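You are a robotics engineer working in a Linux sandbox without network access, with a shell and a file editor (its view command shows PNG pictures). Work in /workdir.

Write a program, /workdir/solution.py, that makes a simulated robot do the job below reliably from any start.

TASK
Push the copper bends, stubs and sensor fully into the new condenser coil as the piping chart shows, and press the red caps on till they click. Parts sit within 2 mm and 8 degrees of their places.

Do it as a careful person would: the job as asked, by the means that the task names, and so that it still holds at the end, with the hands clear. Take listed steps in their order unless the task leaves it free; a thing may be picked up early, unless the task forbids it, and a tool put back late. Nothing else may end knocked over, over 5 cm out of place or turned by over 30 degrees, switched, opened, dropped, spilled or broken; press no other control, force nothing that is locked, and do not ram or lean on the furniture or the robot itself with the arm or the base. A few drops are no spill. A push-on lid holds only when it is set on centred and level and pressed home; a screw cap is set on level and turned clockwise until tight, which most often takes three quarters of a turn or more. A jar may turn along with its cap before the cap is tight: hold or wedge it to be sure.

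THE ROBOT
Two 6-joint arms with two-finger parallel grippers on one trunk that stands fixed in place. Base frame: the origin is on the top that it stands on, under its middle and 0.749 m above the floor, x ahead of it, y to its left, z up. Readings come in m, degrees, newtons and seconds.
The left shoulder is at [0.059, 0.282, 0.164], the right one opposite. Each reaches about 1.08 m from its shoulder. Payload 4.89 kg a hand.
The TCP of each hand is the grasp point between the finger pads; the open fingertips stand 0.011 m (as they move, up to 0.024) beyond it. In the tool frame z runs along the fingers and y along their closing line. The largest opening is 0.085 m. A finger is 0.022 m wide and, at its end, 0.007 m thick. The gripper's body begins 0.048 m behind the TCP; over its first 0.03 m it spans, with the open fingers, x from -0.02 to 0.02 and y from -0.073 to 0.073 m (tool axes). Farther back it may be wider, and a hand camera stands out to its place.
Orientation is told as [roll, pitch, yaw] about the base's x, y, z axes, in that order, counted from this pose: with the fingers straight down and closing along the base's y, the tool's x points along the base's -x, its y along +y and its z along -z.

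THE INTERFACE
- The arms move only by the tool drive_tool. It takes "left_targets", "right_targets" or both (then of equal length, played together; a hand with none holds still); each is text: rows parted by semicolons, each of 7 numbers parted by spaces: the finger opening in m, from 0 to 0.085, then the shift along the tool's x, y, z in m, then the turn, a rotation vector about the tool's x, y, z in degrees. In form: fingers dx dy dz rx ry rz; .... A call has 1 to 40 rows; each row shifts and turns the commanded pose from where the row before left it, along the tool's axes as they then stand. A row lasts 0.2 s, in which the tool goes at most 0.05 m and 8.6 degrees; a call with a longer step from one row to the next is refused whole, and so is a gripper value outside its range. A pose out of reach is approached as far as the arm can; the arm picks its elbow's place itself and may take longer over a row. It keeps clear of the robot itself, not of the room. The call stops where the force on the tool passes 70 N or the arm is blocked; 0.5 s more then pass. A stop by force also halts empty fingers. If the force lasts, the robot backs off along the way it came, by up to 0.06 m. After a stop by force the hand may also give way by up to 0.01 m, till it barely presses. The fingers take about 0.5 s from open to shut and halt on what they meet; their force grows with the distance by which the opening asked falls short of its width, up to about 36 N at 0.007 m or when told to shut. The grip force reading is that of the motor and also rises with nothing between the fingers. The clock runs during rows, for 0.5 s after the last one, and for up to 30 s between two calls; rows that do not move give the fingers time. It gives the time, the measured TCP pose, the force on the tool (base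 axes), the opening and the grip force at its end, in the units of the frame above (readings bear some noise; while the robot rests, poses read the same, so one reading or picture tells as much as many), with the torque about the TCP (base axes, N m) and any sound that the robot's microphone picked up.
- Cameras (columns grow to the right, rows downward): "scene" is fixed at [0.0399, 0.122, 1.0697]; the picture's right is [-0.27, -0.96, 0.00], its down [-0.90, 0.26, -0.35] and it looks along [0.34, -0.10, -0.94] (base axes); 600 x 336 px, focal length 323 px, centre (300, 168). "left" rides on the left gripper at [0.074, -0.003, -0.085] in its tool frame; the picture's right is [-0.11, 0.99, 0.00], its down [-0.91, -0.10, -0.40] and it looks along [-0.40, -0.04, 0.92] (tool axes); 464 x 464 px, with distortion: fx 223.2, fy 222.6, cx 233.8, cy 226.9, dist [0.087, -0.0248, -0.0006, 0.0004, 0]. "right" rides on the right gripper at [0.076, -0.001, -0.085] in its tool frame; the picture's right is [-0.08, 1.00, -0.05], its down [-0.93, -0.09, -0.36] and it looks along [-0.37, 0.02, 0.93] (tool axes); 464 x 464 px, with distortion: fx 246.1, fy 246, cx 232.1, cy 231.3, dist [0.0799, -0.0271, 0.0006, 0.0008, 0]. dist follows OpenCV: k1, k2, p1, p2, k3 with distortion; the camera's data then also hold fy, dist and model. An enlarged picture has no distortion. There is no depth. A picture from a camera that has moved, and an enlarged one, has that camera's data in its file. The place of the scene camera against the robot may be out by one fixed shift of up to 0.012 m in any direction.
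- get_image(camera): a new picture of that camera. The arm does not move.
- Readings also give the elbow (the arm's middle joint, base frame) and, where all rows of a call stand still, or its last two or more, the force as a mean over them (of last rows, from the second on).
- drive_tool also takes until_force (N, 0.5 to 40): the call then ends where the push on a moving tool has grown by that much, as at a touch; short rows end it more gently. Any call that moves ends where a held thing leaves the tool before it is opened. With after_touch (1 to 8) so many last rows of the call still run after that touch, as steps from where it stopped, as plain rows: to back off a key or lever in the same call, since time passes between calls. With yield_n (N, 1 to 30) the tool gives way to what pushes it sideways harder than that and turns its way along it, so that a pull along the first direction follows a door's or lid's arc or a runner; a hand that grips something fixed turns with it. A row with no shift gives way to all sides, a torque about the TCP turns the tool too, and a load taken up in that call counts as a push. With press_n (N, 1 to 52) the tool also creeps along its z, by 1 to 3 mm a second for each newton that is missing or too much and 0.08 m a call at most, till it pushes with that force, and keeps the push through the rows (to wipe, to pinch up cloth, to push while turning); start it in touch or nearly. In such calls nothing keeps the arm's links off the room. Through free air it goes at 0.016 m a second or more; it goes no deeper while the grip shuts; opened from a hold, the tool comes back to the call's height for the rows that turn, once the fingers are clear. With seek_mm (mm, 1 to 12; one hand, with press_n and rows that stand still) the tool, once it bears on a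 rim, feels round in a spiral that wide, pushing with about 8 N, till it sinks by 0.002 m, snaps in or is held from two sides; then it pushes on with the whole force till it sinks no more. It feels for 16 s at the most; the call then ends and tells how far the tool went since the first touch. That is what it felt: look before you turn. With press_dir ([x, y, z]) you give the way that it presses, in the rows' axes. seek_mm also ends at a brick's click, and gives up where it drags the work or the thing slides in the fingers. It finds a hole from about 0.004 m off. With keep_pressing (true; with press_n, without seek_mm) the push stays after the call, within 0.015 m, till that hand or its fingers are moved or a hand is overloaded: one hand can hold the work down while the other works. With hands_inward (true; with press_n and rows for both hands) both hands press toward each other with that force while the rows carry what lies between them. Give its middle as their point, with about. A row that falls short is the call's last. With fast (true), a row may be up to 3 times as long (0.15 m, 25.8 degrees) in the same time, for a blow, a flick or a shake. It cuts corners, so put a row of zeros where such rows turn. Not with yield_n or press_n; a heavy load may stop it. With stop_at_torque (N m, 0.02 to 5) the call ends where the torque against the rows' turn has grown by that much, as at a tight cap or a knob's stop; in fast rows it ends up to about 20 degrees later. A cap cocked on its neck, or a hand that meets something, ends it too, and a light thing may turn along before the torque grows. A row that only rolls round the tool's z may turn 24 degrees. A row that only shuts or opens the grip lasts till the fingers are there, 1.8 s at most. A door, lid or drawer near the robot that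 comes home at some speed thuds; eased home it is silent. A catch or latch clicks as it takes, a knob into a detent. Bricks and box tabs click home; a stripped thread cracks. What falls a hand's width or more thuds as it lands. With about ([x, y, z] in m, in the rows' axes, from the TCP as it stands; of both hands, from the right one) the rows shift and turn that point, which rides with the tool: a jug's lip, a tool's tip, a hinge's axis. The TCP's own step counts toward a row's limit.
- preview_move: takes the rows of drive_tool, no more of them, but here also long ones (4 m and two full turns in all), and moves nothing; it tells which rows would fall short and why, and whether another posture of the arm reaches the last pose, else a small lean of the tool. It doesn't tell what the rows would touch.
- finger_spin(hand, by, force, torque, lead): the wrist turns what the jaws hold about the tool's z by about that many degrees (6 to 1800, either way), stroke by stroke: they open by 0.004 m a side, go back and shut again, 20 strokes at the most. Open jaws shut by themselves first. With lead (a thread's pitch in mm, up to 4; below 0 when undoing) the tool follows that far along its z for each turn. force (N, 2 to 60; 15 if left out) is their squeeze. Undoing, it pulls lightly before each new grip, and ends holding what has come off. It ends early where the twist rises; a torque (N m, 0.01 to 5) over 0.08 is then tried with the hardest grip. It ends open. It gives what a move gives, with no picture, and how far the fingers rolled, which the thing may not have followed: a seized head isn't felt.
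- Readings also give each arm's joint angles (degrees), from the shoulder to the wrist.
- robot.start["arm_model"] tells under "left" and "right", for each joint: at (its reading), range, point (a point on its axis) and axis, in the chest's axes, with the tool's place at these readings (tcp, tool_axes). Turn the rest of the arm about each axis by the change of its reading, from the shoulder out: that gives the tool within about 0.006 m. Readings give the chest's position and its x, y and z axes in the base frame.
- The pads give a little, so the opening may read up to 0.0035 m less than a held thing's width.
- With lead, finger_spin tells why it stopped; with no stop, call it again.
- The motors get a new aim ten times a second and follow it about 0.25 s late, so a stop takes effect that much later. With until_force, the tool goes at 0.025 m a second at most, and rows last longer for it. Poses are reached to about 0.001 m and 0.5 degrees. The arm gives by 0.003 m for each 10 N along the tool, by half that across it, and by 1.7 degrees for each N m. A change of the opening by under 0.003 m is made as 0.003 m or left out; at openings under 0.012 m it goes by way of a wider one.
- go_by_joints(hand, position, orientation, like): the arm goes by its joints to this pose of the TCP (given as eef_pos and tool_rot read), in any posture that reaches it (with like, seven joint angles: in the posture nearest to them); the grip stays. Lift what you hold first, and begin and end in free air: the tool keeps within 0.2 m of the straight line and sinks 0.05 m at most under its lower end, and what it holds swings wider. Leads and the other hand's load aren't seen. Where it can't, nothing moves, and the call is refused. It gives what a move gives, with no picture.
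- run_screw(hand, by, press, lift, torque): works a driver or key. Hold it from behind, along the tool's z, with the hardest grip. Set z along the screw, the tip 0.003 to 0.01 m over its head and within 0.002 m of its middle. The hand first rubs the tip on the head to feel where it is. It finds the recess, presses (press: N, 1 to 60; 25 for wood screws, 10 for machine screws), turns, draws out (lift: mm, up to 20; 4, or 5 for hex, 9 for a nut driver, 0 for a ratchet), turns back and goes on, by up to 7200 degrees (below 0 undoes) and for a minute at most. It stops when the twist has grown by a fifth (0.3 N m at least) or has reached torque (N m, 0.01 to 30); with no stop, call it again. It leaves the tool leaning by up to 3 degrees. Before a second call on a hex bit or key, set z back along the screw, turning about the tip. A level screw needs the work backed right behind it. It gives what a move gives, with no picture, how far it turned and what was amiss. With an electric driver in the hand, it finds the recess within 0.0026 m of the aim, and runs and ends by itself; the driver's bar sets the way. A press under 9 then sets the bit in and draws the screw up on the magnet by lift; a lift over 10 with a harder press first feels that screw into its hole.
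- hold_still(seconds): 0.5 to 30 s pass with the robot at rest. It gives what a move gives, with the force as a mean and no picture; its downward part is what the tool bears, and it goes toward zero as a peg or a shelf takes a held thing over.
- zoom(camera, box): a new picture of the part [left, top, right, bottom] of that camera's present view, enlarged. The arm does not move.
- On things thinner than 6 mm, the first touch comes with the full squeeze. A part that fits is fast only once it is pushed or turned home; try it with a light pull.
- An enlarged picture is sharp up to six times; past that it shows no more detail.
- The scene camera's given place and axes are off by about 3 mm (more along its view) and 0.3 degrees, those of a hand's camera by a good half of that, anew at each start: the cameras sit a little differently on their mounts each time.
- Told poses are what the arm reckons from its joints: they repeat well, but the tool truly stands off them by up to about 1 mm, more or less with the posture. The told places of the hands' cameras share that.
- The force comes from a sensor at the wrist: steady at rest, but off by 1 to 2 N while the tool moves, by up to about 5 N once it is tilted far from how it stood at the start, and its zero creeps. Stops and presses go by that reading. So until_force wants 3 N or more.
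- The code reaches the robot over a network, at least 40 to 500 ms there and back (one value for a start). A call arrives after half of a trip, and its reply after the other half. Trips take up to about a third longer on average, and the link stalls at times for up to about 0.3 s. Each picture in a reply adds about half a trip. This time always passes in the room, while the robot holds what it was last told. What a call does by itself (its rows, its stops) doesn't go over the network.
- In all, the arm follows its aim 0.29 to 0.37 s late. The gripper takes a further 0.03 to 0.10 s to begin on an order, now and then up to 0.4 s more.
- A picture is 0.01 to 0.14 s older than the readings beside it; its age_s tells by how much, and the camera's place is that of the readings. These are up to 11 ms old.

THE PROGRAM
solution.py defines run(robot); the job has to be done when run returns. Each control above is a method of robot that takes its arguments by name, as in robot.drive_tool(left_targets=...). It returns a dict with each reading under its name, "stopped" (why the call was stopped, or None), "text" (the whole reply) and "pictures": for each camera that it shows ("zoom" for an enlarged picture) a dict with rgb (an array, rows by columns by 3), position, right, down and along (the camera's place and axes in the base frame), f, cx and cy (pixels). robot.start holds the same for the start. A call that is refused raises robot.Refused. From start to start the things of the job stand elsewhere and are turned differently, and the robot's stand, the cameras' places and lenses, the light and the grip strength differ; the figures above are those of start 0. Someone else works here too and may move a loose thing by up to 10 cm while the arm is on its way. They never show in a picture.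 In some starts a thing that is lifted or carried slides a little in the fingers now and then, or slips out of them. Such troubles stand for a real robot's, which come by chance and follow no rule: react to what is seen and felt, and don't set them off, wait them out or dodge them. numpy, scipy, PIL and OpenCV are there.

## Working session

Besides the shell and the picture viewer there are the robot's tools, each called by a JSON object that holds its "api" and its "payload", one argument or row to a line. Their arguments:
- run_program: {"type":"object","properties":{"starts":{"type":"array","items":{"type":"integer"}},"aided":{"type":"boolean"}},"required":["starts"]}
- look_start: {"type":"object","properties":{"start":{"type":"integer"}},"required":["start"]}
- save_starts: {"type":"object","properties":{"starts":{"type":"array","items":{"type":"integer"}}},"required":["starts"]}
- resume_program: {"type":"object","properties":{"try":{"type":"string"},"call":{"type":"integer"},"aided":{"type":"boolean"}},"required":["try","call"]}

Start 0 reads:
t: 0.0
left_eef_pos: [0.5944, 0.2838, 0.2865]
left_tool_rot: [0.0, -0.1, 0.0]
left_wrist_force: [0.0, 0.0, 0.0]
left_torque: [0.0, 0.0, 0.0]
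left_opening: 0.0853
left_grip_force: 0.1
left_joint angles: [0.2, 6.3, 0.0, 92.1, 98.5, 90.0, 0.2]
left_elbow: [0.107, 0.413, 0.5859]
right_eef_pos: [0.6417, -0.3485, 0.3136]
right_tool_rot: [0.0, 0.0, 0.0]
right_wrist_force: [0.0, 0.0, 0.0]
right_torque: [0.0, 0.0, 0.0]
right_opening: 0.0853
right_grip_force: 0.0
right_joint angles: [-6.2, 10.8, 0.0, 83.0, 93.8, 90.0, -6.2]
right_elbow: [0.14, -0.4221, 0.5819]
chest position: [0.0001, 0.0001, 0.1639]
chest axes: [[1.0, 0.0, 0.0], [0.0, 1.0, 0.0], [0.0, 0.0, 1.0]]
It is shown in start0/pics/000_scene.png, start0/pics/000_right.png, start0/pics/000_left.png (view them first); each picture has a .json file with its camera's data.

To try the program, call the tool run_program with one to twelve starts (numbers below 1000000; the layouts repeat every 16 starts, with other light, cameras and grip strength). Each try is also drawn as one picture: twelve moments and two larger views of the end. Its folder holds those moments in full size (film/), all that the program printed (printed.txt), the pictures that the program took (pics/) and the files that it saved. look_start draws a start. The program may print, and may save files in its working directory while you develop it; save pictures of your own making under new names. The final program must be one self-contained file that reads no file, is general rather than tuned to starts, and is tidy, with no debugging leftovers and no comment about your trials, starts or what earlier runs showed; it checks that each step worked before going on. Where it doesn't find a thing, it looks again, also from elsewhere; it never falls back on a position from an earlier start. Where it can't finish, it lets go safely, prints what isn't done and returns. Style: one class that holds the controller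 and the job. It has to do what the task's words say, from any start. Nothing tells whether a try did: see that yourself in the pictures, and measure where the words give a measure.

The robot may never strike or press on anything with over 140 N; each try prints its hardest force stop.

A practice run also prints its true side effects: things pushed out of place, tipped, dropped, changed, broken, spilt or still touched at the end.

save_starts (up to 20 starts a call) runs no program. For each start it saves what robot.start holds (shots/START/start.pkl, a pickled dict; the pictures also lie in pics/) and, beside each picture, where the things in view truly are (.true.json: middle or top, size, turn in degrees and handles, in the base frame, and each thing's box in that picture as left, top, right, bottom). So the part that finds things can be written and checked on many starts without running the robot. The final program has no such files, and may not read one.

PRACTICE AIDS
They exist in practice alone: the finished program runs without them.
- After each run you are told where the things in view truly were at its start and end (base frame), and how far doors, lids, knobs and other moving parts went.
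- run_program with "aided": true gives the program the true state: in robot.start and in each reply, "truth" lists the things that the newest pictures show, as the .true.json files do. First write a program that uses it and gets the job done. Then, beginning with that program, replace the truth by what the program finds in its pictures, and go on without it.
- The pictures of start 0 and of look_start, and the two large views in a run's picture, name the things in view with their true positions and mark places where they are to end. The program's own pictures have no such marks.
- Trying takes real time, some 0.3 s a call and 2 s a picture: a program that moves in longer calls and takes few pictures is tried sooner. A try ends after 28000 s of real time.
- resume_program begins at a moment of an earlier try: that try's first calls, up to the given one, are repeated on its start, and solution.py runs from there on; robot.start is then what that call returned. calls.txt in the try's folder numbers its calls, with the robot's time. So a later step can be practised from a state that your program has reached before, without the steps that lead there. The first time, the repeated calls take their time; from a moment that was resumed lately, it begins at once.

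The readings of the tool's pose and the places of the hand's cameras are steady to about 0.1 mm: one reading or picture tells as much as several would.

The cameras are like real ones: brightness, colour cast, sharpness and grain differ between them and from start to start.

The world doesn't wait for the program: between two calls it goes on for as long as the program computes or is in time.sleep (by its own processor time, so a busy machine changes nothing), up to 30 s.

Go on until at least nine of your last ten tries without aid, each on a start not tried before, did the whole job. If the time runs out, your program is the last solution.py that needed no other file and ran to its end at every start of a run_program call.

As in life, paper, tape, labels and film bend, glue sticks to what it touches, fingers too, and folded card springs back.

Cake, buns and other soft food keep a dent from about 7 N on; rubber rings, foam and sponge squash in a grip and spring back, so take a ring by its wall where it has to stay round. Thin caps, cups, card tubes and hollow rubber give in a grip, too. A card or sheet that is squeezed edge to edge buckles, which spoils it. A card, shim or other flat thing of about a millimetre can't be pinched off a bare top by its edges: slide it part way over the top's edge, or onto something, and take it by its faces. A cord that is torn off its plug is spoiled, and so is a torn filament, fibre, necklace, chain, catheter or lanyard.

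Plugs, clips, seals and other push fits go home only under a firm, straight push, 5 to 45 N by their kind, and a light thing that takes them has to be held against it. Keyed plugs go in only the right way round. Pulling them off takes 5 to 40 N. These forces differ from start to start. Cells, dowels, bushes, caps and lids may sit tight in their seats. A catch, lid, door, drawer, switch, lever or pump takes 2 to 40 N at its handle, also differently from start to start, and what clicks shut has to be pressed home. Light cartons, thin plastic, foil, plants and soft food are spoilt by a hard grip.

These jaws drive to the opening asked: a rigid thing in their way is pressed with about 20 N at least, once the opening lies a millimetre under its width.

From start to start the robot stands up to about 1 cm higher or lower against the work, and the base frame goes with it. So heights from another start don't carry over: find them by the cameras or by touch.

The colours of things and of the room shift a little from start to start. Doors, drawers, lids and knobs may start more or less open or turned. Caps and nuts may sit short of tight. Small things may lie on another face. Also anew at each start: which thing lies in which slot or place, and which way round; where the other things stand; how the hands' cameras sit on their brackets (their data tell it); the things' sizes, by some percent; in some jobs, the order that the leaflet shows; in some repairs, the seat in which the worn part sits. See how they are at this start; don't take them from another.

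```bash
cd /workdir; ls -laR . | head -50; cat start0/pics/*.json; nproc; free -g; python3 -c "import cv2, numpy, scipy; print(cv2.__version__, numpy.__version__, scipy.__version__)"
```

```text
.:
total 16
drwxr-xr-x  4 agent agent 4096 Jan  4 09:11 .
drwxr-xr-x 22 root  root  4096 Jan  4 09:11 ..
drwxr-xr-x  2 agent agent 4096 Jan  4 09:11 pics
drwxr-xr-x  3 agent agent 4096 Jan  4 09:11 start0

./pics:
total 8
drwxr-xr-x 2 agent agent 4096 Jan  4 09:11 .
drwxr-xr-x 4 agent agent 4096 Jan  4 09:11 ..

./start0:
total 12
drwxr-xr-x 3 agent agent 4096 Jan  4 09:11 .
drwxr-xr-x 4 agent agent 4096 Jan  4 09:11 ..
drwxr-xr-x 2 agent agent 4096 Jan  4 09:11 pics

./start0/pics:
total 948
drwxr-xr-x 2 agent agent   4096 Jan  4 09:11 .
drwxr-xr-x 3 agent agent   4096 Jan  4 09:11 ..
-rw-r--r-- 1 agent agent    276 Jan  1  1970 000_left.json
-rw-r--r-- 1 agent agent 335195 Jan  1  1970 000_left.png
-rw-r--r-- 1 agent agent    274 Jan  1  1970 000_right.json
-rw-r--r-- 1 agent agent 301638 Jan  1  1970 000_right.png
-rw-r--r-- 1 agent agent    198 Jan  1  1970 000_scene.json
-rw-r--r-- 1 agent agent 310944 Jan  1  1970 000_scene.png
{"position": [0.5208, 0.2817, 0.3706], "right": [0.1043, 0.9946, -0.0032], "down": [0.911, -0.0943, 0.4015], "along": [0.399, -0.0447, -0.9159], "f": 223.2, "cx": 233.8, "cy": 226.9, "fy": 222.6, "dist": [0.087, -0.0248, -0.0006, 0.0004, 0], "model": "radial", "age_s": 0.126}{"position": [0.5658, -0.3491, 0.3988], "right": [0.0769, 0.9958, 0.0505], "down": [0.9275, -0.0901, 0.363], "along": [0.366, 0.019, -0.9304], "f": 246.1, "cx": 232.1, "cy": 231.3, "fy": 246.0, "dist": [0.0799, -0.0271, 0.0006, 0.0008, 0], "model": "radial", "age_s": 0.114}{"position": [0.0399, 0.122, 1.0697], "right": [-0.2728, -0.9621, 0.0], "down": [-0.9013, 0.2556, -0.3498],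 "along": [0.3366, -0.0954, -0.9368], "f": 322.6, "cx": 300.0, "cy": 168.0, "age_s": 0.115}2
               total        used        free      shared  buff/cache   available
Mem:               3           0           3           0           0           3
Swap:              0           0           0
4.12.0 2.3.5 1.16.1
```

View /workdir/start0/pics/000_scene.png

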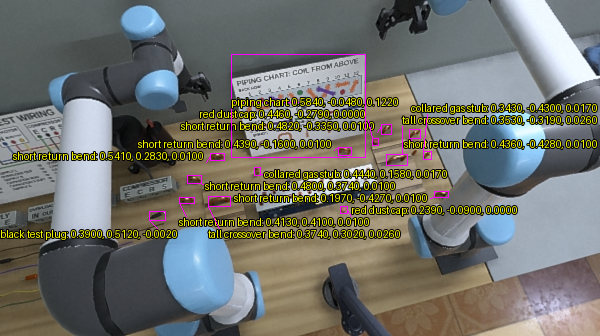

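View /workdir/start0/pics/000_right.png

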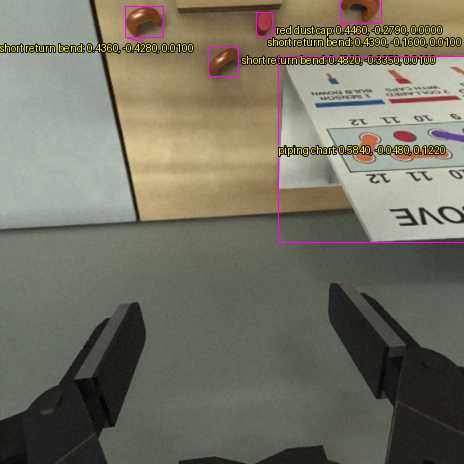

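View /workdir/start0/pics/000_left.png

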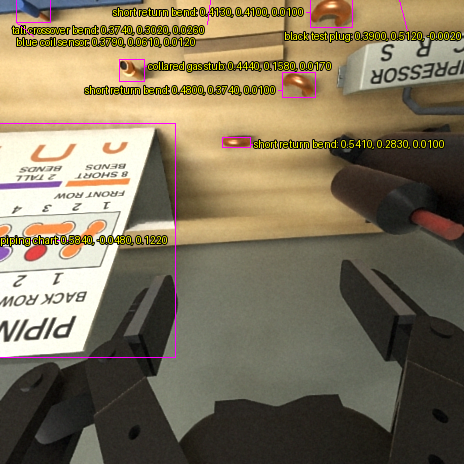

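{"api": "save_starts", "payload": {
  "starts": [0,1,2,3,4,5,6,7,8,9,10,11,12,13,14,15]
}}

```text
shots/0: start.pkl, pics/000_scene.true.json, pics/000_right.true.json, pics/000_left.true.json
shots/1: start.pkl, pics/000_scene.true.json, pics/000_right.true.json, pics/000_left.true.json
shots/2: start.pkl, pics/000_scene.true.json, pics/000_right.true.json, pics/000_left.true.json
shots/3: start.pkl, pics/000_scene.true.json, pics/000_right.true.json, pics/000_left.true.json
shots/4: start.pkl, pics/000_scene.true.json, pics/000_right.true.json, pics/000_left.true.json
shots/5: start.pkl, pics/000_scene.true.json, pics/000_right.true.json, pics/000_left.true.json
shots/6: start.pkl, pics/000_scene.true.json, pics/000_right.true.json, pics/000_left.true.json
shots/7: start.pkl, pics/000_scene.true.json, pics/000_right.true.json, pics/000_left.true.json
shots/8: start.pkl, pics/000_scene.true.json, pics/000_right.true.json, pics/000_left.true.json
shots/9: start.pkl, pics/000_scene.true.json, pics/000_right.true.json, pics/000_left.true.json
shots/10: start.pkl, pics/000_scene.true.json, pics/000_right.true.json, pics/000_left.true.json
shots/11: start.pkl, pics/000_scene.true.json, pics/000_right.true.json, pics/000_left.true.json
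shots/12: start.pkl, pics/000_scene.true.json, pics/000_right.true.json, pics/000_left.true.json
shots/13: start.pkl, pics/000_scene.true.json, pics/000_right.true.json, pics/000_left.true.json
shots/14: start.pkl, pics/000_scene.true.json, pics/000_right.true.json, pics/000_left.true.json
shots/15: start.pkl, pics/000_scene.true.json, pics/000_right.true.json, pics/000_left.true.json
```

{"api": "look_start", "payload": {
  "start": 1
}}

```text
t: 0.0
left_eef_pos: [0.5672, 0.2651, 0.3036]
left_tool_rot: [0.2, 0.2, -0.2]
left_wrist_force: [0.0, 0.0, 0.0]
left_torque: [0.0, 0.0, 0.0]
left_opening: 0.0851
left_grip_force: 0.2
left_joint angles: [2.4, 3.3, 0.0, 92.9, 96.0, 90.2, 2.2]
left_elbow: [0.084, 0.4121, 0.5882]
right_eef_pos: [0.6077, -0.2586, 0.3066]
right_tool_rot: [0.0, 0.0, 0.0]
right_wrist_force: [0.0, 0.0, 0.0]
right_torque: [0.0, 0.0, 0.0]
right_opening: 0.0851
right_grip_force: 0.1
right_joint angles: [2.8, 8.7, 0.0, 86.4, 95.1, 90.0, 2.8]
right_elbow: [0.1241, -0.4101, 0.5841]
chest position: [-0.0, -0.0, 0.164]
chest axes: [[1.0, 0.0003, 0.0], [-0.0003, 1.0, 0.0], [0.0, 0.0, 1.0]]
pictures: runs/002_start1/pics/000_scene.png, runs/002_start1/pics/000_right.png, runs/002_start1/pics/000_left.png
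```

```bash
cd /workdir; ls shots/0 shots/0/pics; cat shots/0/pics/000_scene.true.json; echo; python3 -c "
import pickle
d=pickle.load(open('shots/0/start.pkl','rb'))
for k,v in d.items():
    if k!='pictures': print(k,v)
for k,v in d['pictures'].items(): print(k,{a:(b if a!='rgb' else b.shape) for a,b in v.items()})
"
python3 -c "
import cv2
for i in range(4):
    im=cv2.imread(f'shots/{i}/pics/000_scene.png'); cv2.imwrite(f'pics/s{i}.png',cv2.resize(im,None,fx=2.5,fy=2.5,interpolation=cv2.INTER_CUBIC))
"
```

```text
shots/0:
pics
start.pkl

shots/0/pics:
000_left.json
000_left.png
000_left.true.json
000_right.json
000_right.png
000_right.true.json
000_scene.json
000_scene.png
000_scene.true.json
{"time_s": 0.0, "things": [{"name": "short return bend", "centre": [0.48, 0.374, 0.01], "size": [0.046, 0.012, 0.038], "yaw": -121.0, "tilt": 0, "foot_top_z": [-0.009, 0.029], "box": [187, 175, 201, 183]}, {"name": "short return bend", "centre": [0.541, 0.283, 0.01], "size": [0.046, 0.012, 0.038], "yaw": 82.0, "tilt": 0, "foot_top_z": [-0.009, 0.029], "box": [210, 153, 224, 160]}, {"name": "short return bend", "centre": [0.413, 0.41, 0.01], "size": [0.046, 0.012, 0.038], "yaw": 75.0, "tilt": 0, "foot_top_z": [-0.009, 0.029], "box": [179, 197, 194, 203]}, {"name": "short return bend", "centre": [0.439, -0.16, 0.01], "size": [0.046, 0.012, 0.038], "yaw": -117.0, "tilt": 0, "foot_top_z": [-0.009, 0.029], "box": [338, 147, 351, 155]}, {"name": "short return bend", "centre": [0.436, -0.428, 0.01], "size": [0.046, 0.012, 0.038], "yaw": -75.0, "tilt": 0, "foot_top_z": [-0.009, 0.029], "box": [409, 129, 420, 138]}, {"name": "short return bend", "centre": [0.197, -0.427, 0.01], "size": [0.046, 0.012, 0.038], "yaw": 73.0, "tilt": 0, "foot_top_z": [-0.009, 0.029], "box": [434, 191, 448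, 197]}, {"name": "short return bend", "centre": [0.482, -0.335, 0.01], "size": [0.046, 0.012, 0.038], "yaw": 116.0, "tilt": 0, "foot_top_z": [-0.009, 0.029], "box": [381, 124, 391, 134]}, {"name": "tall crossover bend", "centre": [0.374, 0.302, 0.026], "size": [0.069, 0.012, 0.054], "yaw": -93.0, "tilt": 0, "foot_top_z": [-0.001, 0.053], "box": [208, 196, 230, 206]}, {"name": "collared gas stub", "centre": [0.444, 0.158, 0.017], "size": [0.017, 0.017, 0.05], "yaw": -113.0, "tilt": 0, "foot_top_z": [-0.009, 0.042], "box": [254, 167, 260, 175]}, {"name": "tall crossover bend", "centre": [0.353, -0.319, 0.026], "size": [0.069, 0.012, 0.054], "yaw": -92.0, "tilt": 0, "foot_top_z": [-0.001, 0.053], "box": [386, 154, 407, 165]}, {"name": "collared gas stub", "centre": [0.343, -0.43, 0.017], "size": [0.017, 0.017, 0.05], "yaw": -91.0, "tilt": 0, "foot_top_z": [-0.009, 0.042], "box": [423, 151, 431, 159]}, {"name": "blue coil sensor", "centre": [0.379, 0.061, 0.012], "size": [0.012, 0.012, 0.042], "yaw": 63.0, "tilt": 0, "foot_top_z": [-0.009, 0.033]}, {"name": "red dust cap", "centre": [0.239, -0.09, 0.0], "size": [0.018, 0.018, 0.017], "yaw": -61.0, "tilt": 0, "foot_top_z": [-0.009, 0.009], "box": [340, 206, 347, 213]}, {"name": "red dust cap", "centre": [0.446, -0.279, 0.0], "size": [0.018, 0.018, 0.017], "yaw": 8.0, "tilt": 0, "foot_top_z": [-0.009, 0.009], "box": [372, 138, 378, 145]}, {"name": "piping chart", "centre": [0.584, -0.048, 0.122], "size": [0.414, 0.168, 0.262], "yaw": -93.0, "tilt": 0, "foot_top_z": [-0.009, 0.253], "box": [231, 54, 365, 157]}, {"name": "black test plug", "centre": [0.39, 0.512, -0.002], "size": [0.014, 0.014, 0.052], "yaw": 100.0, "tilt": 90, "foot_top_z": [-0.009, 0.005], "box": [149, 211, 165, 220]}]}
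stopped None
text t: 0.0
left_eef_pos: [0.5944, 0.2838, 0.2865]
left_tool_rot: [0.0, -0.1, 0.0]
left_wrist_force: [0.0, 0.0, 0.0]
left_torque: [0.0, 0.0, 0.0]
left_opening: 0.0853
left_grip_force: 0.1
left_joint angles: [0.2, 6.3, 0.0, 92.1, 98.5, 90.0, 0.2]
left_elbow: [0.107, 0.413, 0.5859]
right_eef_pos: [0.6417, -0.3485, 0.3136]
right_tool_rot: [0.0, 0.0, 0.0]
right_wrist_force: [0.0, 0.0, 0.0]
right_torque: [0.0, 0.0, 0.0]
right_opening: 0.0853
right_grip_force: 0.0
right_joint angles: [-6.2, 10.8, 0.0, 83.0, 93.8, 90.0, -6.2]
right_elbow: [0.14, -0.4221, 0.5819]
chest position: [0.0001, 0.0001, 0.1639]
chest axes: [[1.0, 0.0, 0.0], [0.0, 1.0, 0.0], [0.0, 0.0, 1.0]]
t 0.0
left_eef_pos [0.5944, 0.2838, 0.2865]
left_tool_rot [0.0, -0.1, 0.0]
left_wrist_force [0.0, 0.0, 0.0]
left_torque [0.0, 0.0, 0.0]
left_opening 0.0853
left_grip_force 0.1
left_joint angles [0.2, 6.3, 0.0, 92.1, 98.5, 90.0, 0.2]
left_elbow [0.107, 0.413, 0.5859]
right_eef_pos [0.6417, -0.3485, 0.3136]
right_tool_rot [0.0, 0.0, 0.0]
right_wrist_force [0.0, 0.0, 0.0]
right_torque [0.0, 0.0, 0.0]
right_opening 0.0853
right_grip_force 0.0
right_joint angles [-6.2, 10.8, 0.0, 83.0, 93.8, 90.0, -6.2]
right_elbow [0.14, -0.4221, 0.5819]
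chest position [0.0001, 0.0001, 0.1639]
chest axes [[1.0, 0.0, 0.0], [0.0, 1.0, 0.0], [0.0, 0.0, 1.0]]
arm_model {'left': {'at': [0.21, 6.34, 0.0, 92.14, 98.55, 89.96, 0.23], 'range': [[-170.0, 170.0], [-95.0, 112.0], [0.0, 0.0], [2.0, 164.0], [-66.0, 273.0], [-170.0, 170.0], [-175.0, 175.0]], 'point': [[0.06, 0.42, 0.0], [0.0595, 0.282, 0.0], [0.0595, 0.282, 0.0], [0.1069, 0.4128, 0.4224], [0.4946, 0.4114, 0.3646], [0.4942, 0.2844, 0.3646], [0.5943, 0.284, 0.2647]], 'axis': [[0.0, 0.0, -1.0], [0.0037, 1.0, 0.0], [0.0, 0.0, 0.0], [0.0037, 1.0, 0.0], [-0.0037, -1.0, 0.0], [1.0, -0.0037, 0.0011], [-0.0011, 0.0007, 1.0]], 'slides': [False, False, False, False, False, False, False], 'tcp': [0.5944, 0.2839, 0.1226], 'tool_axes': [[-1.0, -0.0004, -0.0011], [-0.0004, 1.0, -0.0007], [0.0011, -0.0007, -1.0]]}, 'right': {'at': [-6.19, 10.76, 0.0, 83.03, 93.83, 90.01, -6.2], 'range': [[-170.0, 170.0], [-95.0, 112.0], [0.0, 0.0], [2.0, 164.0], [-66.0, 273.0], [-170.0, 170.0], [-175.0, 175.0]], 'point': [[0.06, -0.42, 0.0], [0.0749, -0.2828, 0.0], [0.0749, -0.2828, 0.0], [0.1396, -0.4216, 0.4176], [0.5285, -0.4638, 0.3916], [0.5422, -0.3375, 0.3916], [0.6417, -0.3484, 0.2917]], 'axis': [[0.0, 0.0, 1.0], [0.1079, 0.9942, 0.0], [0.0, 0.0, 0.0], [0.1079, 0.9942, 0.0], [-0.1079, -0.9942, 0.0], [-0.9942, 0.1079, -0.0008], [0.0007, -0.0003, -1.0]], 'slides': [False, False, False, False, False, False, False], 'tcp': [0.6418, -0.3484, 0.1497], 'tool_axes': [[-1.0, -0.0002, -0.0007], [-0.0002, 1.0, -0.0003], [0.0007, -0.0003, -1.0]]}}
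scene {'position': array([0.0399, 0.122 , 1.0697]), 'right': array([-0.2728, -0.9621,  0.    ]), 'down': array([-0.9013,  0.2556, -0.3498]), 'along': array([ 0.3366, -0.0954, -0.9368]), 'f': 322.6, 'cx': 300.0, 'cy': 168.0, 'age_s': 0.115, 'rgb': (336, 600, 3)}
right {'position': array([ 0.5658, -0.3491,  0.3988]), 'right': array([0.0769, 0.9958, 0.0505]), 'down': array([ 0.9275, -0.0901,  0.363 ]), 'along': array([ 0.366 ,  0.019 , -0.9304]), 'f': 246.1, 'cx': 232.1, 'cy': 231.3, 'fy': 246.0, 'dist': array([ 0.0799, -0.0271,  0.0006,  0.0008,  0.    ]), 'model': 'radial', 'age_s': 0.114, 'rgb': (464, 464, 3)}
left {'position': array([0.5208, 0.2817, 0.3706]), 'right': array([ 0.1043,  0.9946, -0.0032]), 'down': array([ 0.911 , -0.0943,  0.4015]), 'along': array([ 0.399 , -0.0447, -0.9159]), 'f': 223.2, 'cx': 233.8, 'cy': 226.9, 'fy': 222.6, 'dist': array([ 0.087 , -0.0248, -0.0006,  0.0004,  0.    ]), 'model': 'radial', 'age_s': 0.126, 'rgb': (464, 464, 3)}
```

View /workdir/pics/s0.png

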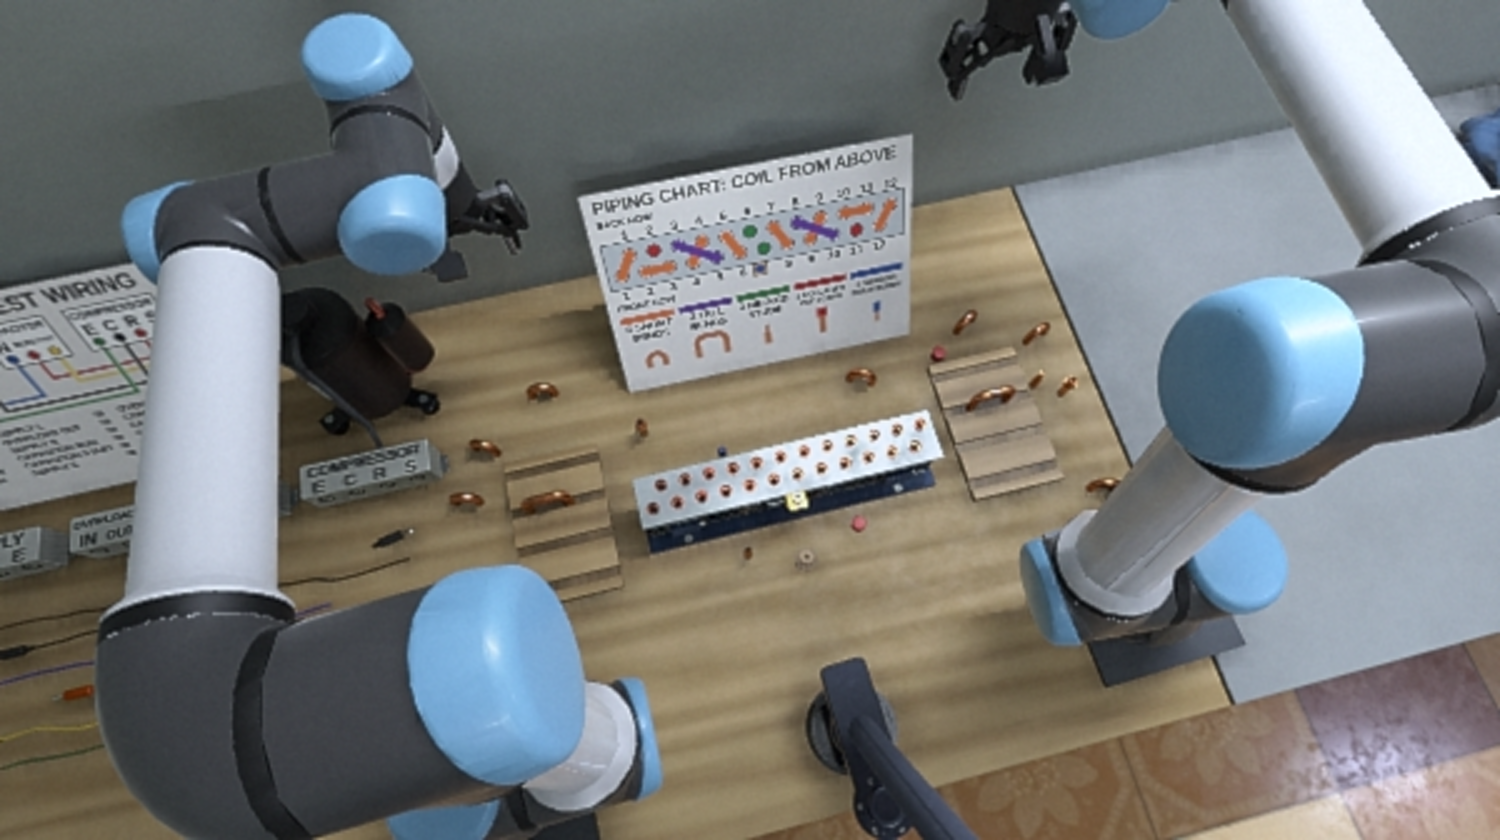

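View /workdir/pics/s1.png

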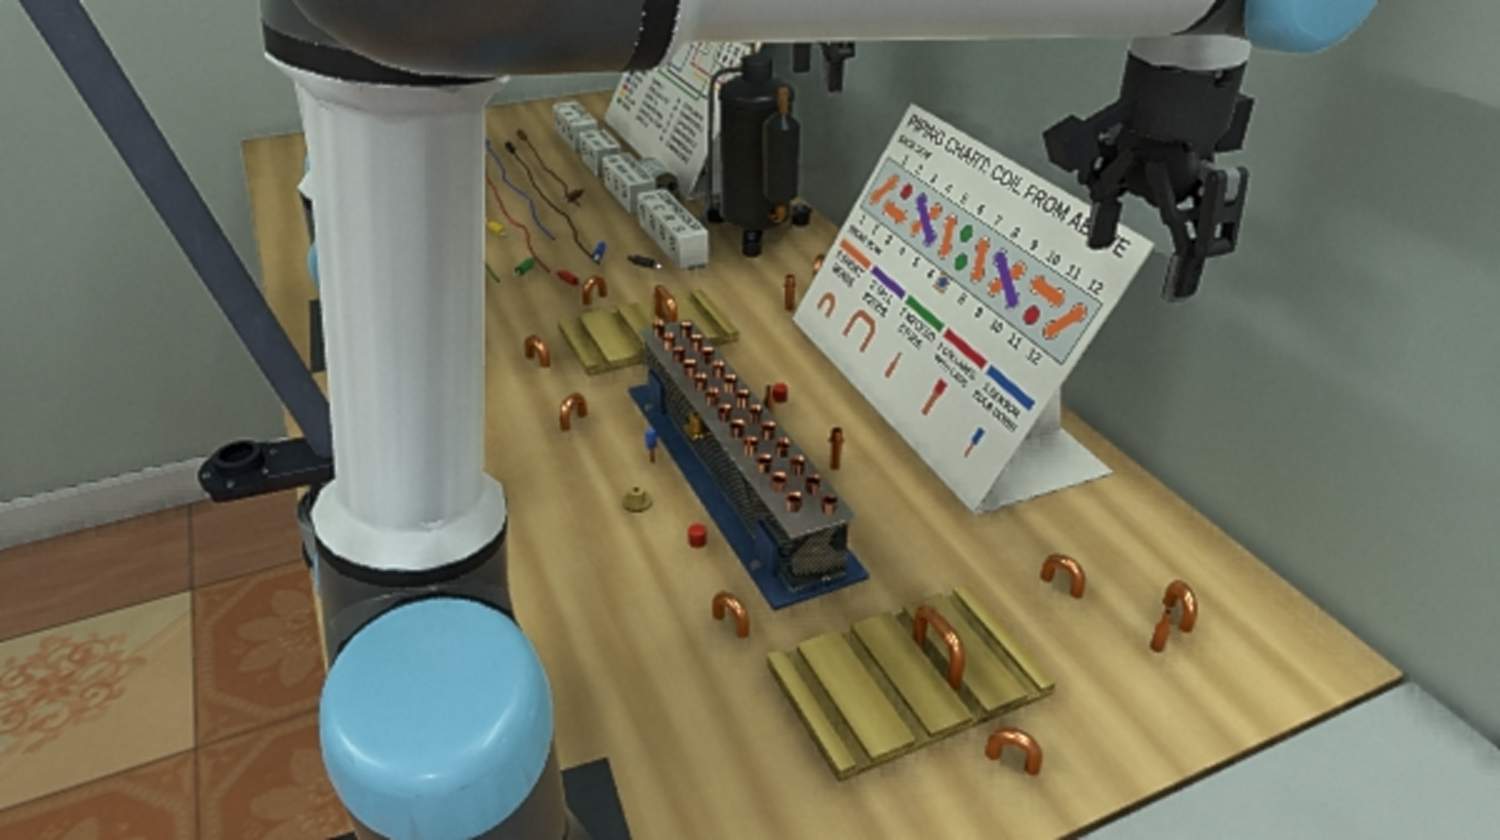

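```bash
cd /workdir; python3 -c "
import cv2, numpy as np, json
ims=[]
for i in range(16):
    im=cv2.imread(f'shots/{i}/pics/000_scene.png'); print(i, im.shape, open(f'shots/{i}/pics/000_scene.json').read())
    ims.append(cv2.resize(im,(600,336)))
cv2.imwrite('pics/all_a.png',np.vstack([np.hstack(ims[r*3+2:r*3+5]) for r in range(3)]))
cv2.imwrite('pics/all_b.png',np.vstack([np.hstack((ims+ims)[r*3+11:r*3+14]) for r in range(2)]))
"
python3 - <<'E'
import json
for i in range(16):
    T={}
    for c in ('scene','left','right'):
        for t in json.load(open(f'/workdir/shots/{i}/pics/000_{c}.true.json'))['things']:
            t.pop('box',None)
            T[json.dumps(t)]=t
    if i<3:
        print(i)
        for k in sorted(T): print('  ',k)
E
```

```text
0 (336, 600, 3) {"position": [0.0399, 0.122, 1.0697], "right": [-0.2728, -0.9621, 0.0], "down": [-0.9013, 0.2556, -0.3498], "along": [0.3366, -0.0954, -0.9368], "f": 322.6, "cx": 300.0, "cy": 168.0, "age_s": 0.115}
1 (336, 600, 3) {"position": [0.0931, -0.8283, 0.6612], "right": [0.9385, -0.3452, 0.0], "down": [-0.1977, -0.5373, -0.8199], "along": [0.2831, 0.7695, -0.5725], "f": 412.3, "cx": 300.0, "cy": 168.0, "age_s": 0.017}
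2 (336, 600, 3) {"position": [0.0276, 0.0915, 1.078], "right": [-0.0549, -0.9985, 0.0], "down": [-0.9547, 0.0525, -0.293], "along": [0.2926, -0.0161, -0.9561], "f": 353.6, "cx": 300.0, "cy": 168.0, "age_s": 0.023}
3 (336, 600, 3) {"position": [0.0693, -0.0175, 1.1411], "right": [-0.0687, -0.9976, 0.0], "down": [-0.9643, 0.0664, -0.2565], "along": [0.2559, -0.0176, -0.9665], "f": 348.5, "cx": 300.0, "cy": 168.0, "age_s": 0.016}
4 (336, 600, 3) {"position": [0.0561, 0.7822, 0.7167], "right": [-0.9314, -0.3639, 0.0], "down": [-0.25, 0.64, -0.7266], "along": [0.2644, -0.6767, -0.6871], "f": 455.0, "cx": 300.0, "cy": 168.0, "age_s": 0.04}
5 (336, 600, 3) {"position": [-0.0427, 0.0027, 1.0601], "right": [-0.2005, -0.9797, 0.0], "down": [-0.9151, 0.1872, -0.3571], "along": [0.3499, -0.0716, -0.9341], "f": 439.3, "cx": 300.0, "cy": 168.0, "age_s": 0.048}
6 (336, 600, 3) {"position": [0.0142, 0.7442, 0.6801], "right": [-0.9056, -0.4241, 0.0], "down": [-0.2692, 0.5747, -0.7729], "along": [0.3278, -0.6999, -0.6346], "f": 461.6, "cx": 300.0, "cy": 168.0, "age_s": 0.039}
7 (336, 600, 3) {"position": [0.0694, 0.1998, 1.0747], "right": [-0.6705, -0.7419, 0.0], "down": [-0.6891, 0.6228, -0.3705], "along": [0.2749, -0.2484, -0.9288], "f": 418.4, "cx": 300.0, "cy": 168.0, "age_s": 0.108}
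8 (336, 600, 3) {"position": [-0.114, -0.753, 0.7564], "right": [0.8684, -0.4959, 0.0], "down": [-0.3417, -0.5983, -0.7248], "along": [0.3594, 0.6294, -0.689], "f": 453.8, "cx": 300.0, "cy": 168.0, "age_s": 0.034}
9 (336, 600, 3) {"position": [0.0332, -0.1448, 1.0957], "right": [0.1295, -0.9916, 0.0], "down": [-0.9339, -0.122, -0.3361], "along": [0.3333, 0.0435, -0.9418], "f": 461.6, "cx": 300.0, "cy": 168.0, "age_s": 0.108}
10 (336, 600, 3) {"position": [0.0886, 0.0857, 1.0533], "right": [-0.4547, -0.8907, 0.0], "down": [-0.8287, 0.423, -0.3664], "along": [0.3264, -0.1666, -0.9304], "f": 325.1, "cx": 300.0, "cy": 168.0, "age_s": 0.038}
11 (336, 600, 3) {"position": [0.1832, 0.5585, 0.5775], "right": [-0.948, -0.3182, 0.0], "down": [-0.197, 0.587, -0.7852], "along": [0.2499, -0.7444, -0.6192], "f": 451.5, "cx": 300.0, "cy": 168.0, "age_s": 0.101}
12 (336, 600, 3) {"position": [0.0557, 0.2147, 1.0572], "right": [-0.7233, -0.6906, 0.0], "down": [-0.6216, 0.6511, -0.4356], "along": [0.3008, -0.315, -0.9002], "f": 330.2, "cx": 300.0, "cy": 168.0, "age_s": 0.025}
13 (336, 600, 3) {"position": [0.0183, 0.0444, 1.1003], "right": [-0.1062, -0.9943, 0.0], "down": [-0.9505, 0.1016, -0.2936], "along": [0.2919, -0.0312, -0.9559], "f": 404.2, "cx": 300.0, "cy": 168.0, "age_s": 0.087}
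14 (336, 600, 3) {"position": [-0.0062, -0.1124, 1.0578], "right": [-0.0061, -1.0, 0.0], "down": [-0.9487, 0.0058, -0.316], "along": [0.316, -0.0019, -0.9487], "f": 388.0, "cx": 300.0, "cy": 168.0, "age_s": 0.069}
15 (336, 600, 3) {"position": [0.0447, -0.2267, 1.1002], "right": [0.5192, -0.8546, 0.0], "down": [-0.7863, -0.4777, -0.3919], "along": [0.335, 0.2035, -0.92], "f": 459.1, "cx": 300.0, "cy": 168.0, "age_s": 0.055}
0
   {"name": "black test plug", "centre": [0.39, 0.512, -0.002], "size": [0.014, 0.014, 0.052], "yaw": 100.0, "tilt": 90, "foot_top_z": [-0.009, 0.005]}
   {"name": "blue coil sensor", "centre": [0.379, 0.061, 0.012], "size": [0.012, 0.012, 0.042], "yaw": 63.0, "tilt": 0, "foot_top_z": [-0.009, 0.033]}
   {"name": "collared gas stub", "centre": [0.343, -0.43, 0.017], "size": [0.017, 0.017, 0.05], "yaw": -91.0, "tilt": 0, "foot_top_z": [-0.009, 0.042]}
   {"name": "collared gas stub", "centre": [0.444, 0.158, 0.017], "size": [0.017, 0.017, 0.05], "yaw": -113.0, "tilt": 0, "foot_top_z": [-0.009, 0.042]}
   {"name": "piping chart", "centre": [0.584, -0.048, 0.122], "size": [0.414, 0.168, 0.262], "yaw": -93.0, "tilt": 0, "foot_top_z": [-0.009, 0.253]}
   {"name": "red dust cap", "centre": [0.239, -0.09, 0.0], "size": [0.018, 0.018, 0.017], "yaw": -61.0, "tilt": 0, "foot_top_z": [-0.009, 0.009]}
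   {"name": "red dust cap", "centre": [0.446, -0.279, 0.0], "size": [0.018, 0.018, 0.017], "yaw": 8.0, "tilt": 0, "foot_top_z": [-0.009, 0.009]}
   {"name": "short return bend", "centre": [0.197, -0.427, 0.01], "size": [0.046, 0.012, 0.038], "yaw": 73.0, "tilt": 0, "foot_top_z": [-0.009, 0.029]}
   {"name": "short return bend", "centre": [0.413, 0.41, 0.01], "size": [0.046, 0.012, 0.038], "yaw": 75.0, "tilt": 0, "foot_top_z": [-0.009, 0.029]}
   {"name": "short return bend", "centre": [0.436, -0.428, 0.01], "size": [0.046, 0.012, 0.038], "yaw": -75.0, "tilt": 0, "foot_top_z": [-0.009, 0.029]}
   {"name": "short return bend", "centre": [0.439, -0.16, 0.01], "size": [0.046, 0.012, 0.038], "yaw": -117.0, "tilt": 0, "foot_top_z": [-0.009, 0.029]}
   {"name": "short return bend", "centre": [0.48, 0.374, 0.01], "size": [0.046, 0.012, 0.038], "yaw": -121.0, "tilt": 0, "foot_top_z": [-0.009, 0.029]}
   {"name": "short return bend", "centre": [0.482, -0.335, 0.01], "size": [0.046, 0.012, 0.038], "yaw": 116.0, "tilt": 0, "foot_top_z": [-0.009, 0.029]}
   {"name": "short return bend", "centre": [0.541, 0.283, 0.01], "size": [0.046, 0.012, 0.038], "yaw": 82.0, "tilt": 0, "foot_top_z": [-0.009, 0.029]}
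   {"name": "tall crossover bend", "centre": [0.353, -0.319, 0.026], "size": [0.069, 0.012, 0.054], "yaw": -92.0, "tilt": 0, "foot_top_z": [-0.001, 0.053]}
   {"name": "tall crossover bend", "centre": [0.374, 0.302, 0.026], "size": [0.069, 0.012, 0.054], "yaw": -93.0, "tilt": 0, "foot_top_z": [-0.001, 0.053]}
1
   {"name": "blue coil sensor", "centre": [0.29, 0.019, 0.02], "size": [0.011, 0.011, 0.04], "yaw": 51.0, "tilt": 0, "foot_top_z": [0.0, 0.04]}
   {"name": "collared gas stub", "centre": [0.464, -0.055, 0.024], "size": [0.016, 0.016, 0.048], "yaw": -107.0, "tilt": 0, "foot_top_z": [0.0, 0.048]}
   {"name": "collared gas stub", "centre": [0.545, 0.274, 0.024], "size": [0.016, 0.016, 0.048], "yaw": 130.0, "tilt": 0, "foot_top_z": [0.0, 0.048]}
   {"name": "necked liquid stub", "centre": [0.431, 0.052, 0.021], "size": [0.012, 0.012, 0.043], "yaw": 1.0, "tilt": 0, "foot_top_z": [0.0, 0.043]}
   {"name": "necked liquid stub", "centre": [0.617, -0.374, 0.021], "size": [0.012, 0.012, 0.043], "yaw": -52.0, "tilt": 0, "foot_top_z": [0.0, 0.043]}
   {"name": "red dust cap", "centre": [0.296, -0.116, 0.008], "size": [0.018, 0.018, 0.017], "yaw": 91.0, "tilt": 0, "foot_top_z": [0.0, 0.016]}
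   {"name": "short return bend", "centre": [0.214, 0.259, 0.018], "size": [0.045, 0.012, 0.036], "yaw": 117.0, "tilt": 0, "foot_top_z": [0.0, 0.036]}
   {"name": "short return bend", "centre": [0.228, 0.119, 0.018], "size": [0.045, 0.012, 0.036], "yaw": -139.0, "tilt": 0, "foot_top_z": [0.0, 0.036]}
   {"name": "short return bend", "centre": [0.291, -0.227, 0.018], "size": [0.045, 0.012, 0.036], "yaw": 114.0, "tilt": 0, "foot_top_z": [0.0, 0.036]}
   {"name": "short return bend", "centre": [0.313, 0.387, 0.018], "size": [0.045, 0.012, 0.036], "yaw": -147.0, "tilt": 0, "foot_top_z": [0.0, 0.036]}
   {"name": "short return bend", "centre": [0.443, -0.431, 0.018], "size": [0.045, 0.012, 0.036], "yaw": -47.0, "tilt": 0, "foot_top_z": [0.0, 0.036]}
   {"name": "short return bend", "centre": [0.584, -0.284, 0.018], "size": [0.045, 0.012, 0.036], "yaw": 115.0, "tilt": 0, "foot_top_z": [0.0, 0.036]}
   {"name": "short return bend", "centre": [0.618, 0.343, 0.018], "size": [0.045, 0.012, 0.036], "yaw": -126.0, "tilt": 0, "foot_top_z": [0.0, 0.036]}
   {"name": "short return bend", "centre": [0.658, -0.35, 0.018], "size": [0.045, 0.012, 0.036], "yaw": 78.0, "tilt": 0, "foot_top_z": [0.0, 0.036]}
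   {"name": "tall crossover bend", "centre": [0.38, 0.276, 0.033], "size": [0.066, 0.012, 0.052], "yaw": -85.0, "tilt": 0, "foot_top_z": [0.007, 0.059]}
   {"name": "tall crossover bend", "centre": [0.431, -0.332, 0.033], "size": [0.066, 0.012, 0.052], "yaw": -85.0, "tilt": 0, "foot_top_z": [0.007, 0.059]}
2
   {"name": "collared gas stub", "centre": [0.467, -0.071, 0.021], "size": [0.016, 0.016, 0.05], "yaw": 51.0, "tilt": 0, "foot_top_z": [-0.004, 0.046]}
   {"name": "collared gas stub", "centre": [0.514, -0.284, 0.021], "size": [0.016, 0.016, 0.05], "yaw": 109.0, "tilt": 0, "foot_top_z": [-0.004, 0.046]}
   {"name": "necked liquid stub", "centre": [0.466, 0.382, 0.018], "size": [0.012, 0.012, 0.044], "yaw": -95.0, "tilt": 0, "foot_top_z": [-0.004, 0.04]}
   {"name": "necked liquid stub", "centre": [0.515, -0.045, 0.018], "size": [0.012, 0.012, 0.044], "yaw": -103.0, "tilt": 0, "foot_top_z": [-0.004, 0.04]}
   {"name": "red dust cap", "centre": [0.252, -0.309, 0.005], "size": [0.018, 0.018, 0.017], "yaw": -125.0, "tilt": 0, "foot_top_z": [-0.004, 0.013]}
   {"name": "red dust cap", "centre": [0.28, 0.369, 0.005], "size": [0.018, 0.018, 0.017], "yaw": -121.0, "tilt": 0, "foot_top_z": [-0.004, 0.013]}
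   {"name": "short return bend", "centre": [0.223, 0.166, 0.015], "size": [0.046, 0.012, 0.037], "yaw": 36.0, "tilt": 0, "foot_top_z": [-0.004, 0.033]}
   {"name": "short return bend", "centre": [0.276, 0.025, 0.015], "size": [0.046, 0.012, 0.037], "yaw": 100.0, "tilt": 0, "foot_top_z": [-0.004, 0.033]}
   {"name": "short return bend", "centre": [0.361, 0.354, 0.015], "size": [0.046, 0.012, 0.037], "yaw": -13.0, "tilt": 0, "foot_top_z": [-0.004, 0.033]}
   {"name": "short return bend", "centre": [0.409, 0.16, 0.015], "size": [0.046, 0.012, 0.037], "yaw": -44.0, "tilt": 0, "foot_top_z": [-0.004, 0.033]}
   {"name": "short return bend", "centre": [0.412, 0.014, 0.019], "size": [0.046, 0.012, 0.037], "yaw": -141.0, "tilt": 15, "foot_top_z": [-0.005, 0.043]}
   {"name": "short return bend", "centre": [0.432, -0.421, 0.015], "size": [0.046, 0.012, 0.037], "yaw": -49.0, "tilt": 0, "foot_top_z": [-0.004, 0.033]}
   {"name": "short return bend", "centre": [0.505, -0.163, 0.015], "size": [0.046, 0.012, 0.037], "yaw": 136.0, "tilt": 0, "foot_top_z": [-0.004, 0.033]}
   {"name": "short return bend", "centre": [0.592, -0.289, 0.015], "size": [0.046, 0.012, 0.037], "yaw": -74.0, "tilt": 0, "foot_top_z": [-0.004, 0.033]}
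   {"name": "tall crossover bend", "centre": [0.384, 0.274, 0.03], "size": [0.068, 0.012, 0.053], "yaw": -87.0, "tilt": 0, "foot_top_z": [0.004, 0.057]}
   {"name": "tall crossover bend", "centre": [0.414, -0.335, 0.03], "size": [0.068, 0.012, 0.053], "yaw": -87.0, "tilt": 0, "foot_top_z": [0.004, 0.057]}
```

View /workdir/pics/all_a.png

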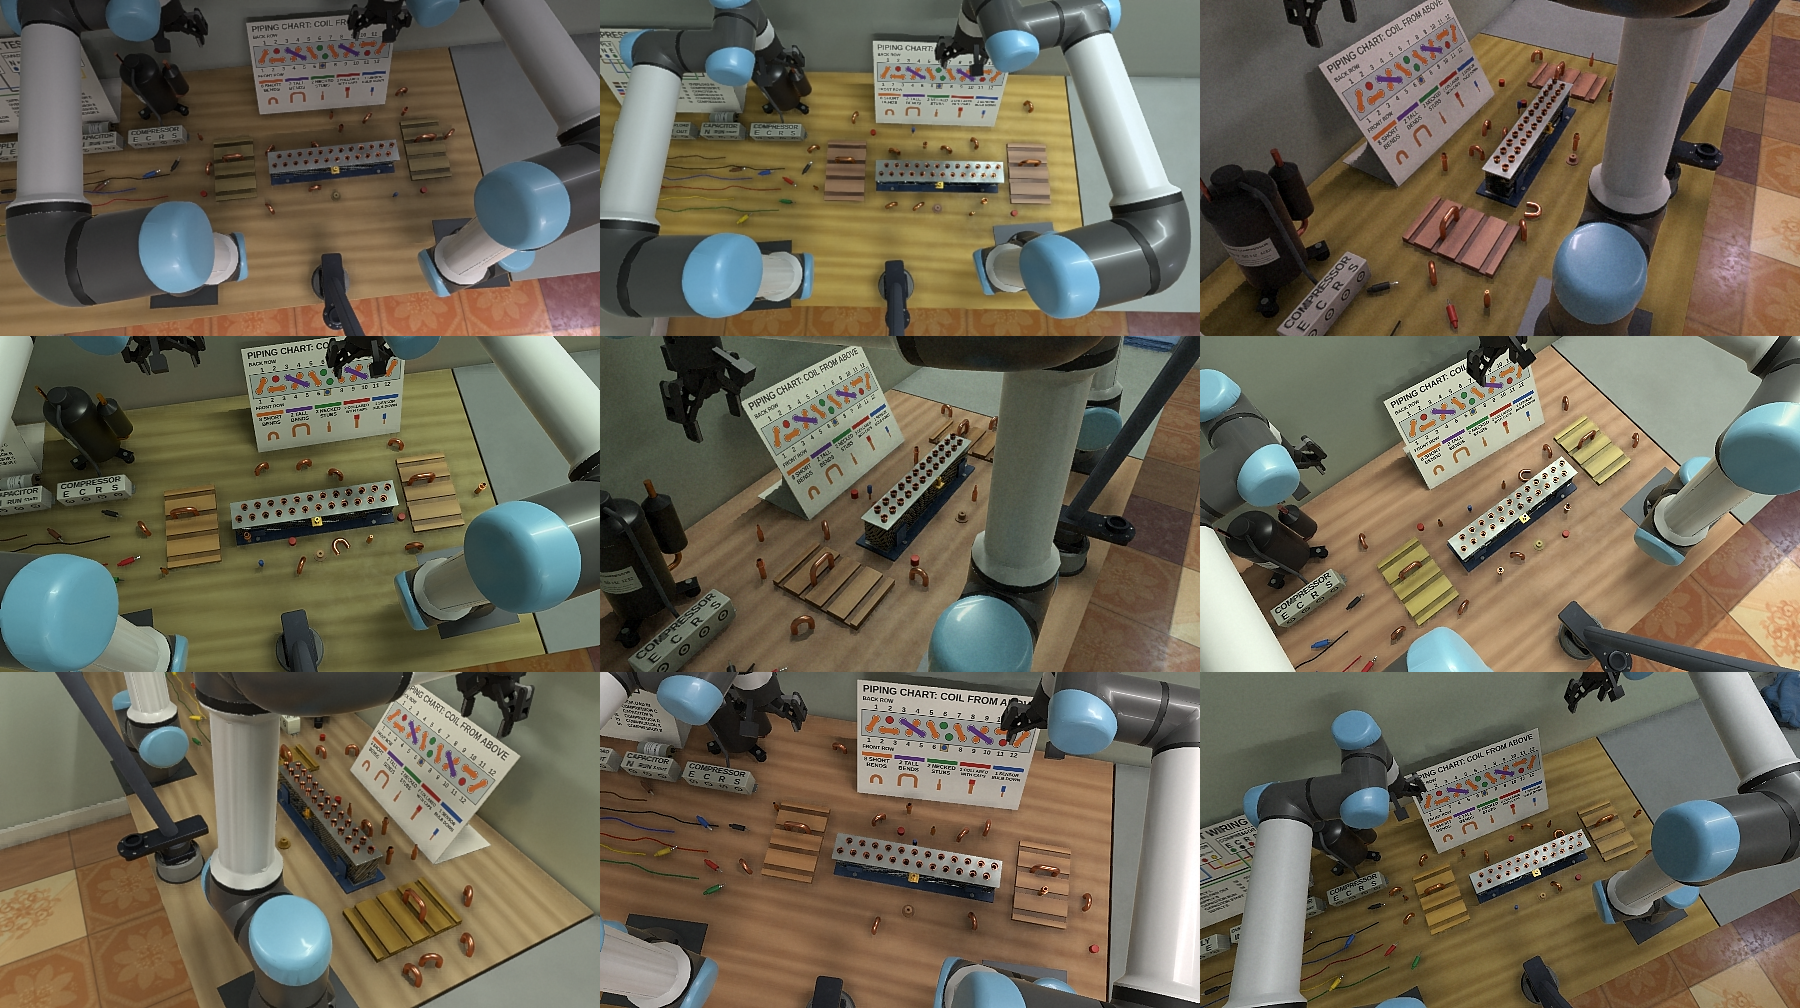

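View /workdir/runs/002_start1/pics/000_scene.png

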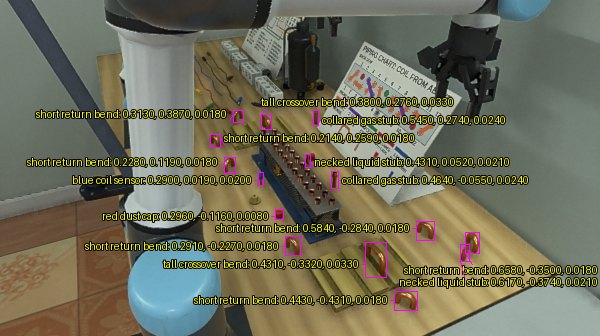

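```bash
cd /workdir; cat > tools_truth.py <<'E'
import json
def truth(i):
    T={}
    for c in ('scene','left','right'):
        for t in json.load(open(f'/workdir/shots/{i}/pics/000_{c}.true.json'))['things']:
            t.pop('box',None)
            T[json.dumps(t)]=t
    return [T[k] for k in sorted(T)]
E
python3 - <<'E'
from tools_truth import *
from collections import Counter
names=Counter()
for i in range(16):
    T=truth(i)
    names.update(t['name'] for t in T)
    P=[t for t in T if any(w in t['name'] for w in('bend','stub','cap','sensor'))]
    print(i,len(P),[ (t['size']) for t in P if 'tall' in t['name']][:1], min(t['foot_top_z'][0] for t in P))
    for t in P:
        if t['tilt']!=0: print('    ',t)
    for t in T:
        if 'chart' in t['name'] or ('coil' in t['name'] and 'sensor' not in t['name']): print('    ',t)
print(names)
E
```

```text
0 14 [[0.069, 0.012, 0.054]] -0.009
     {'name': 'piping chart', 'centre': [0.584, -0.048, 0.122], 'size': [0.414, 0.168, 0.262], 'yaw': -93.0, 'tilt': 0, 'foot_top_z': [-0.009, 0.253]}
1 16 [[0.066, 0.012, 0.052]] 0.0
2 16 [[0.068, 0.012, 0.053]] -0.005
     {'name': 'short return bend', 'centre': [0.412, 0.014, 0.019], 'size': [0.046, 0.012, 0.037], 'yaw': -141.0, 'tilt': 15, 'foot_top_z': [-0.005, 0.043]}
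3 16 [[0.07, 0.012, 0.055]] -0.007
4 16 [[0.067, 0.012, 0.052]] -0.006
     {'name': 'short return bend', 'centre': [0.217, 0.176, -0.001], 'size': [0.045, 0.012, 0.036], 'yaw': 99.0, 'tilt': 90, 'foot_top_z': [-0.006, 0.005]}
5 16 [[0.069, 0.012, 0.054]] 0.0
     {'name': 'collared gas stub', 'centre': [0.276, 0.072, 0.033], 'size': [0.017, 0.017, 0.051], 'yaw': 10.0, 'tilt': 1, 'foot_top_z': [0.007, 0.059]}
     {'name': 'short return bend', 'centre': [0.222, -0.145, 0.006], 'size': [0.047, 0.012, 0.038], 'yaw': -69.0, 'tilt': 90, 'foot_top_z': [0.0, 0.012]}
6 15 [[0.068, 0.012, 0.053]] -0.008
     {'name': 'short return bend', 'centre': [0.392, 0.039, 0.016], 'size': [0.045, 0.012, 0.037], 'yaw': 5.0, 'tilt': 15, 'foot_top_z': [-0.008, 0.04]}
     {'name': 'piping chart', 'centre': [0.577, -0.081, 0.119], 'size': [0.4, 0.162, 0.253], 'yaw': -97.0, 'tilt': 0, 'foot_top_z': [-0.007, 0.246]}
7 16 [[0.066, 0.012, 0.052]] -0.002
     {'name': 'short return bend', 'centre': [0.409, -0.196, 0.004], 'size': [0.045, 0.012, 0.036], 'yaw': -47.0, 'tilt': 90, 'foot_top_z': [-0.002, 0.009]}
8 15 [[0.07, 0.012, 0.054]] -0.001
     {'name': 'piping chart', 'centre': [0.609, -0.09, 0.128], 'size': [0.408, 0.166, 0.258], 'yaw': -96.0, 'tilt': 0, 'foot_top_z': [-0.001, 0.257]}
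9 16 [[0.068, 0.012, 0.053]] -0.004
10 15 [[0.068, 0.012, 0.053]] -0.005
     {'name': 'short return bend', 'centre': [0.384, -0.295, 0.001], 'size': [0.046, 0.012, 0.037], 'yaw': 84.0, 'tilt': 90, 'foot_top_z': [-0.005, 0.007]}
     {'name': 'piping chart', 'centre': [0.582, -0.109, 0.128], 'size': [0.42, 0.171, 0.265], 'yaw': -93.0, 'tilt': 0, 'foot_top_z': [-0.005, 0.26]}
11 16 [[0.07, 0.012, 0.055]] -0.007
12 16 [[0.067, 0.012, 0.053]] -0.009
13 16 [[0.069, 0.012, 0.054]] -0.008
     {'name': 'short return bend', 'centre': [0.247, 0.111, -0.002], 'size': [0.046, 0.012, 0.037], 'yaw': 92.0, 'tilt': 90, 'foot_top_z': [-0.008, 0.004]}
14 13 [[0.07, 0.012, 0.055]] -0.003
     {'name': 'piping chart', 'centre': [0.521, -0.203, 0.126], 'size': [0.408, 0.166, 0.258], 'yaw': -85.0, 'tilt': 0, 'foot_top_z': [-0.003, 0.255]}
15 16 [[0.07, 0.012, 0.055]] -0.002
Counter({'short return bend': 121, 'tall crossover bend': 31, 'collared gas stub': 30, 'necked liquid stub': 28, 'red dust cap': 27, 'blue coil sensor': 11, 'piping chart': 5, 'black test plug': 1})
```

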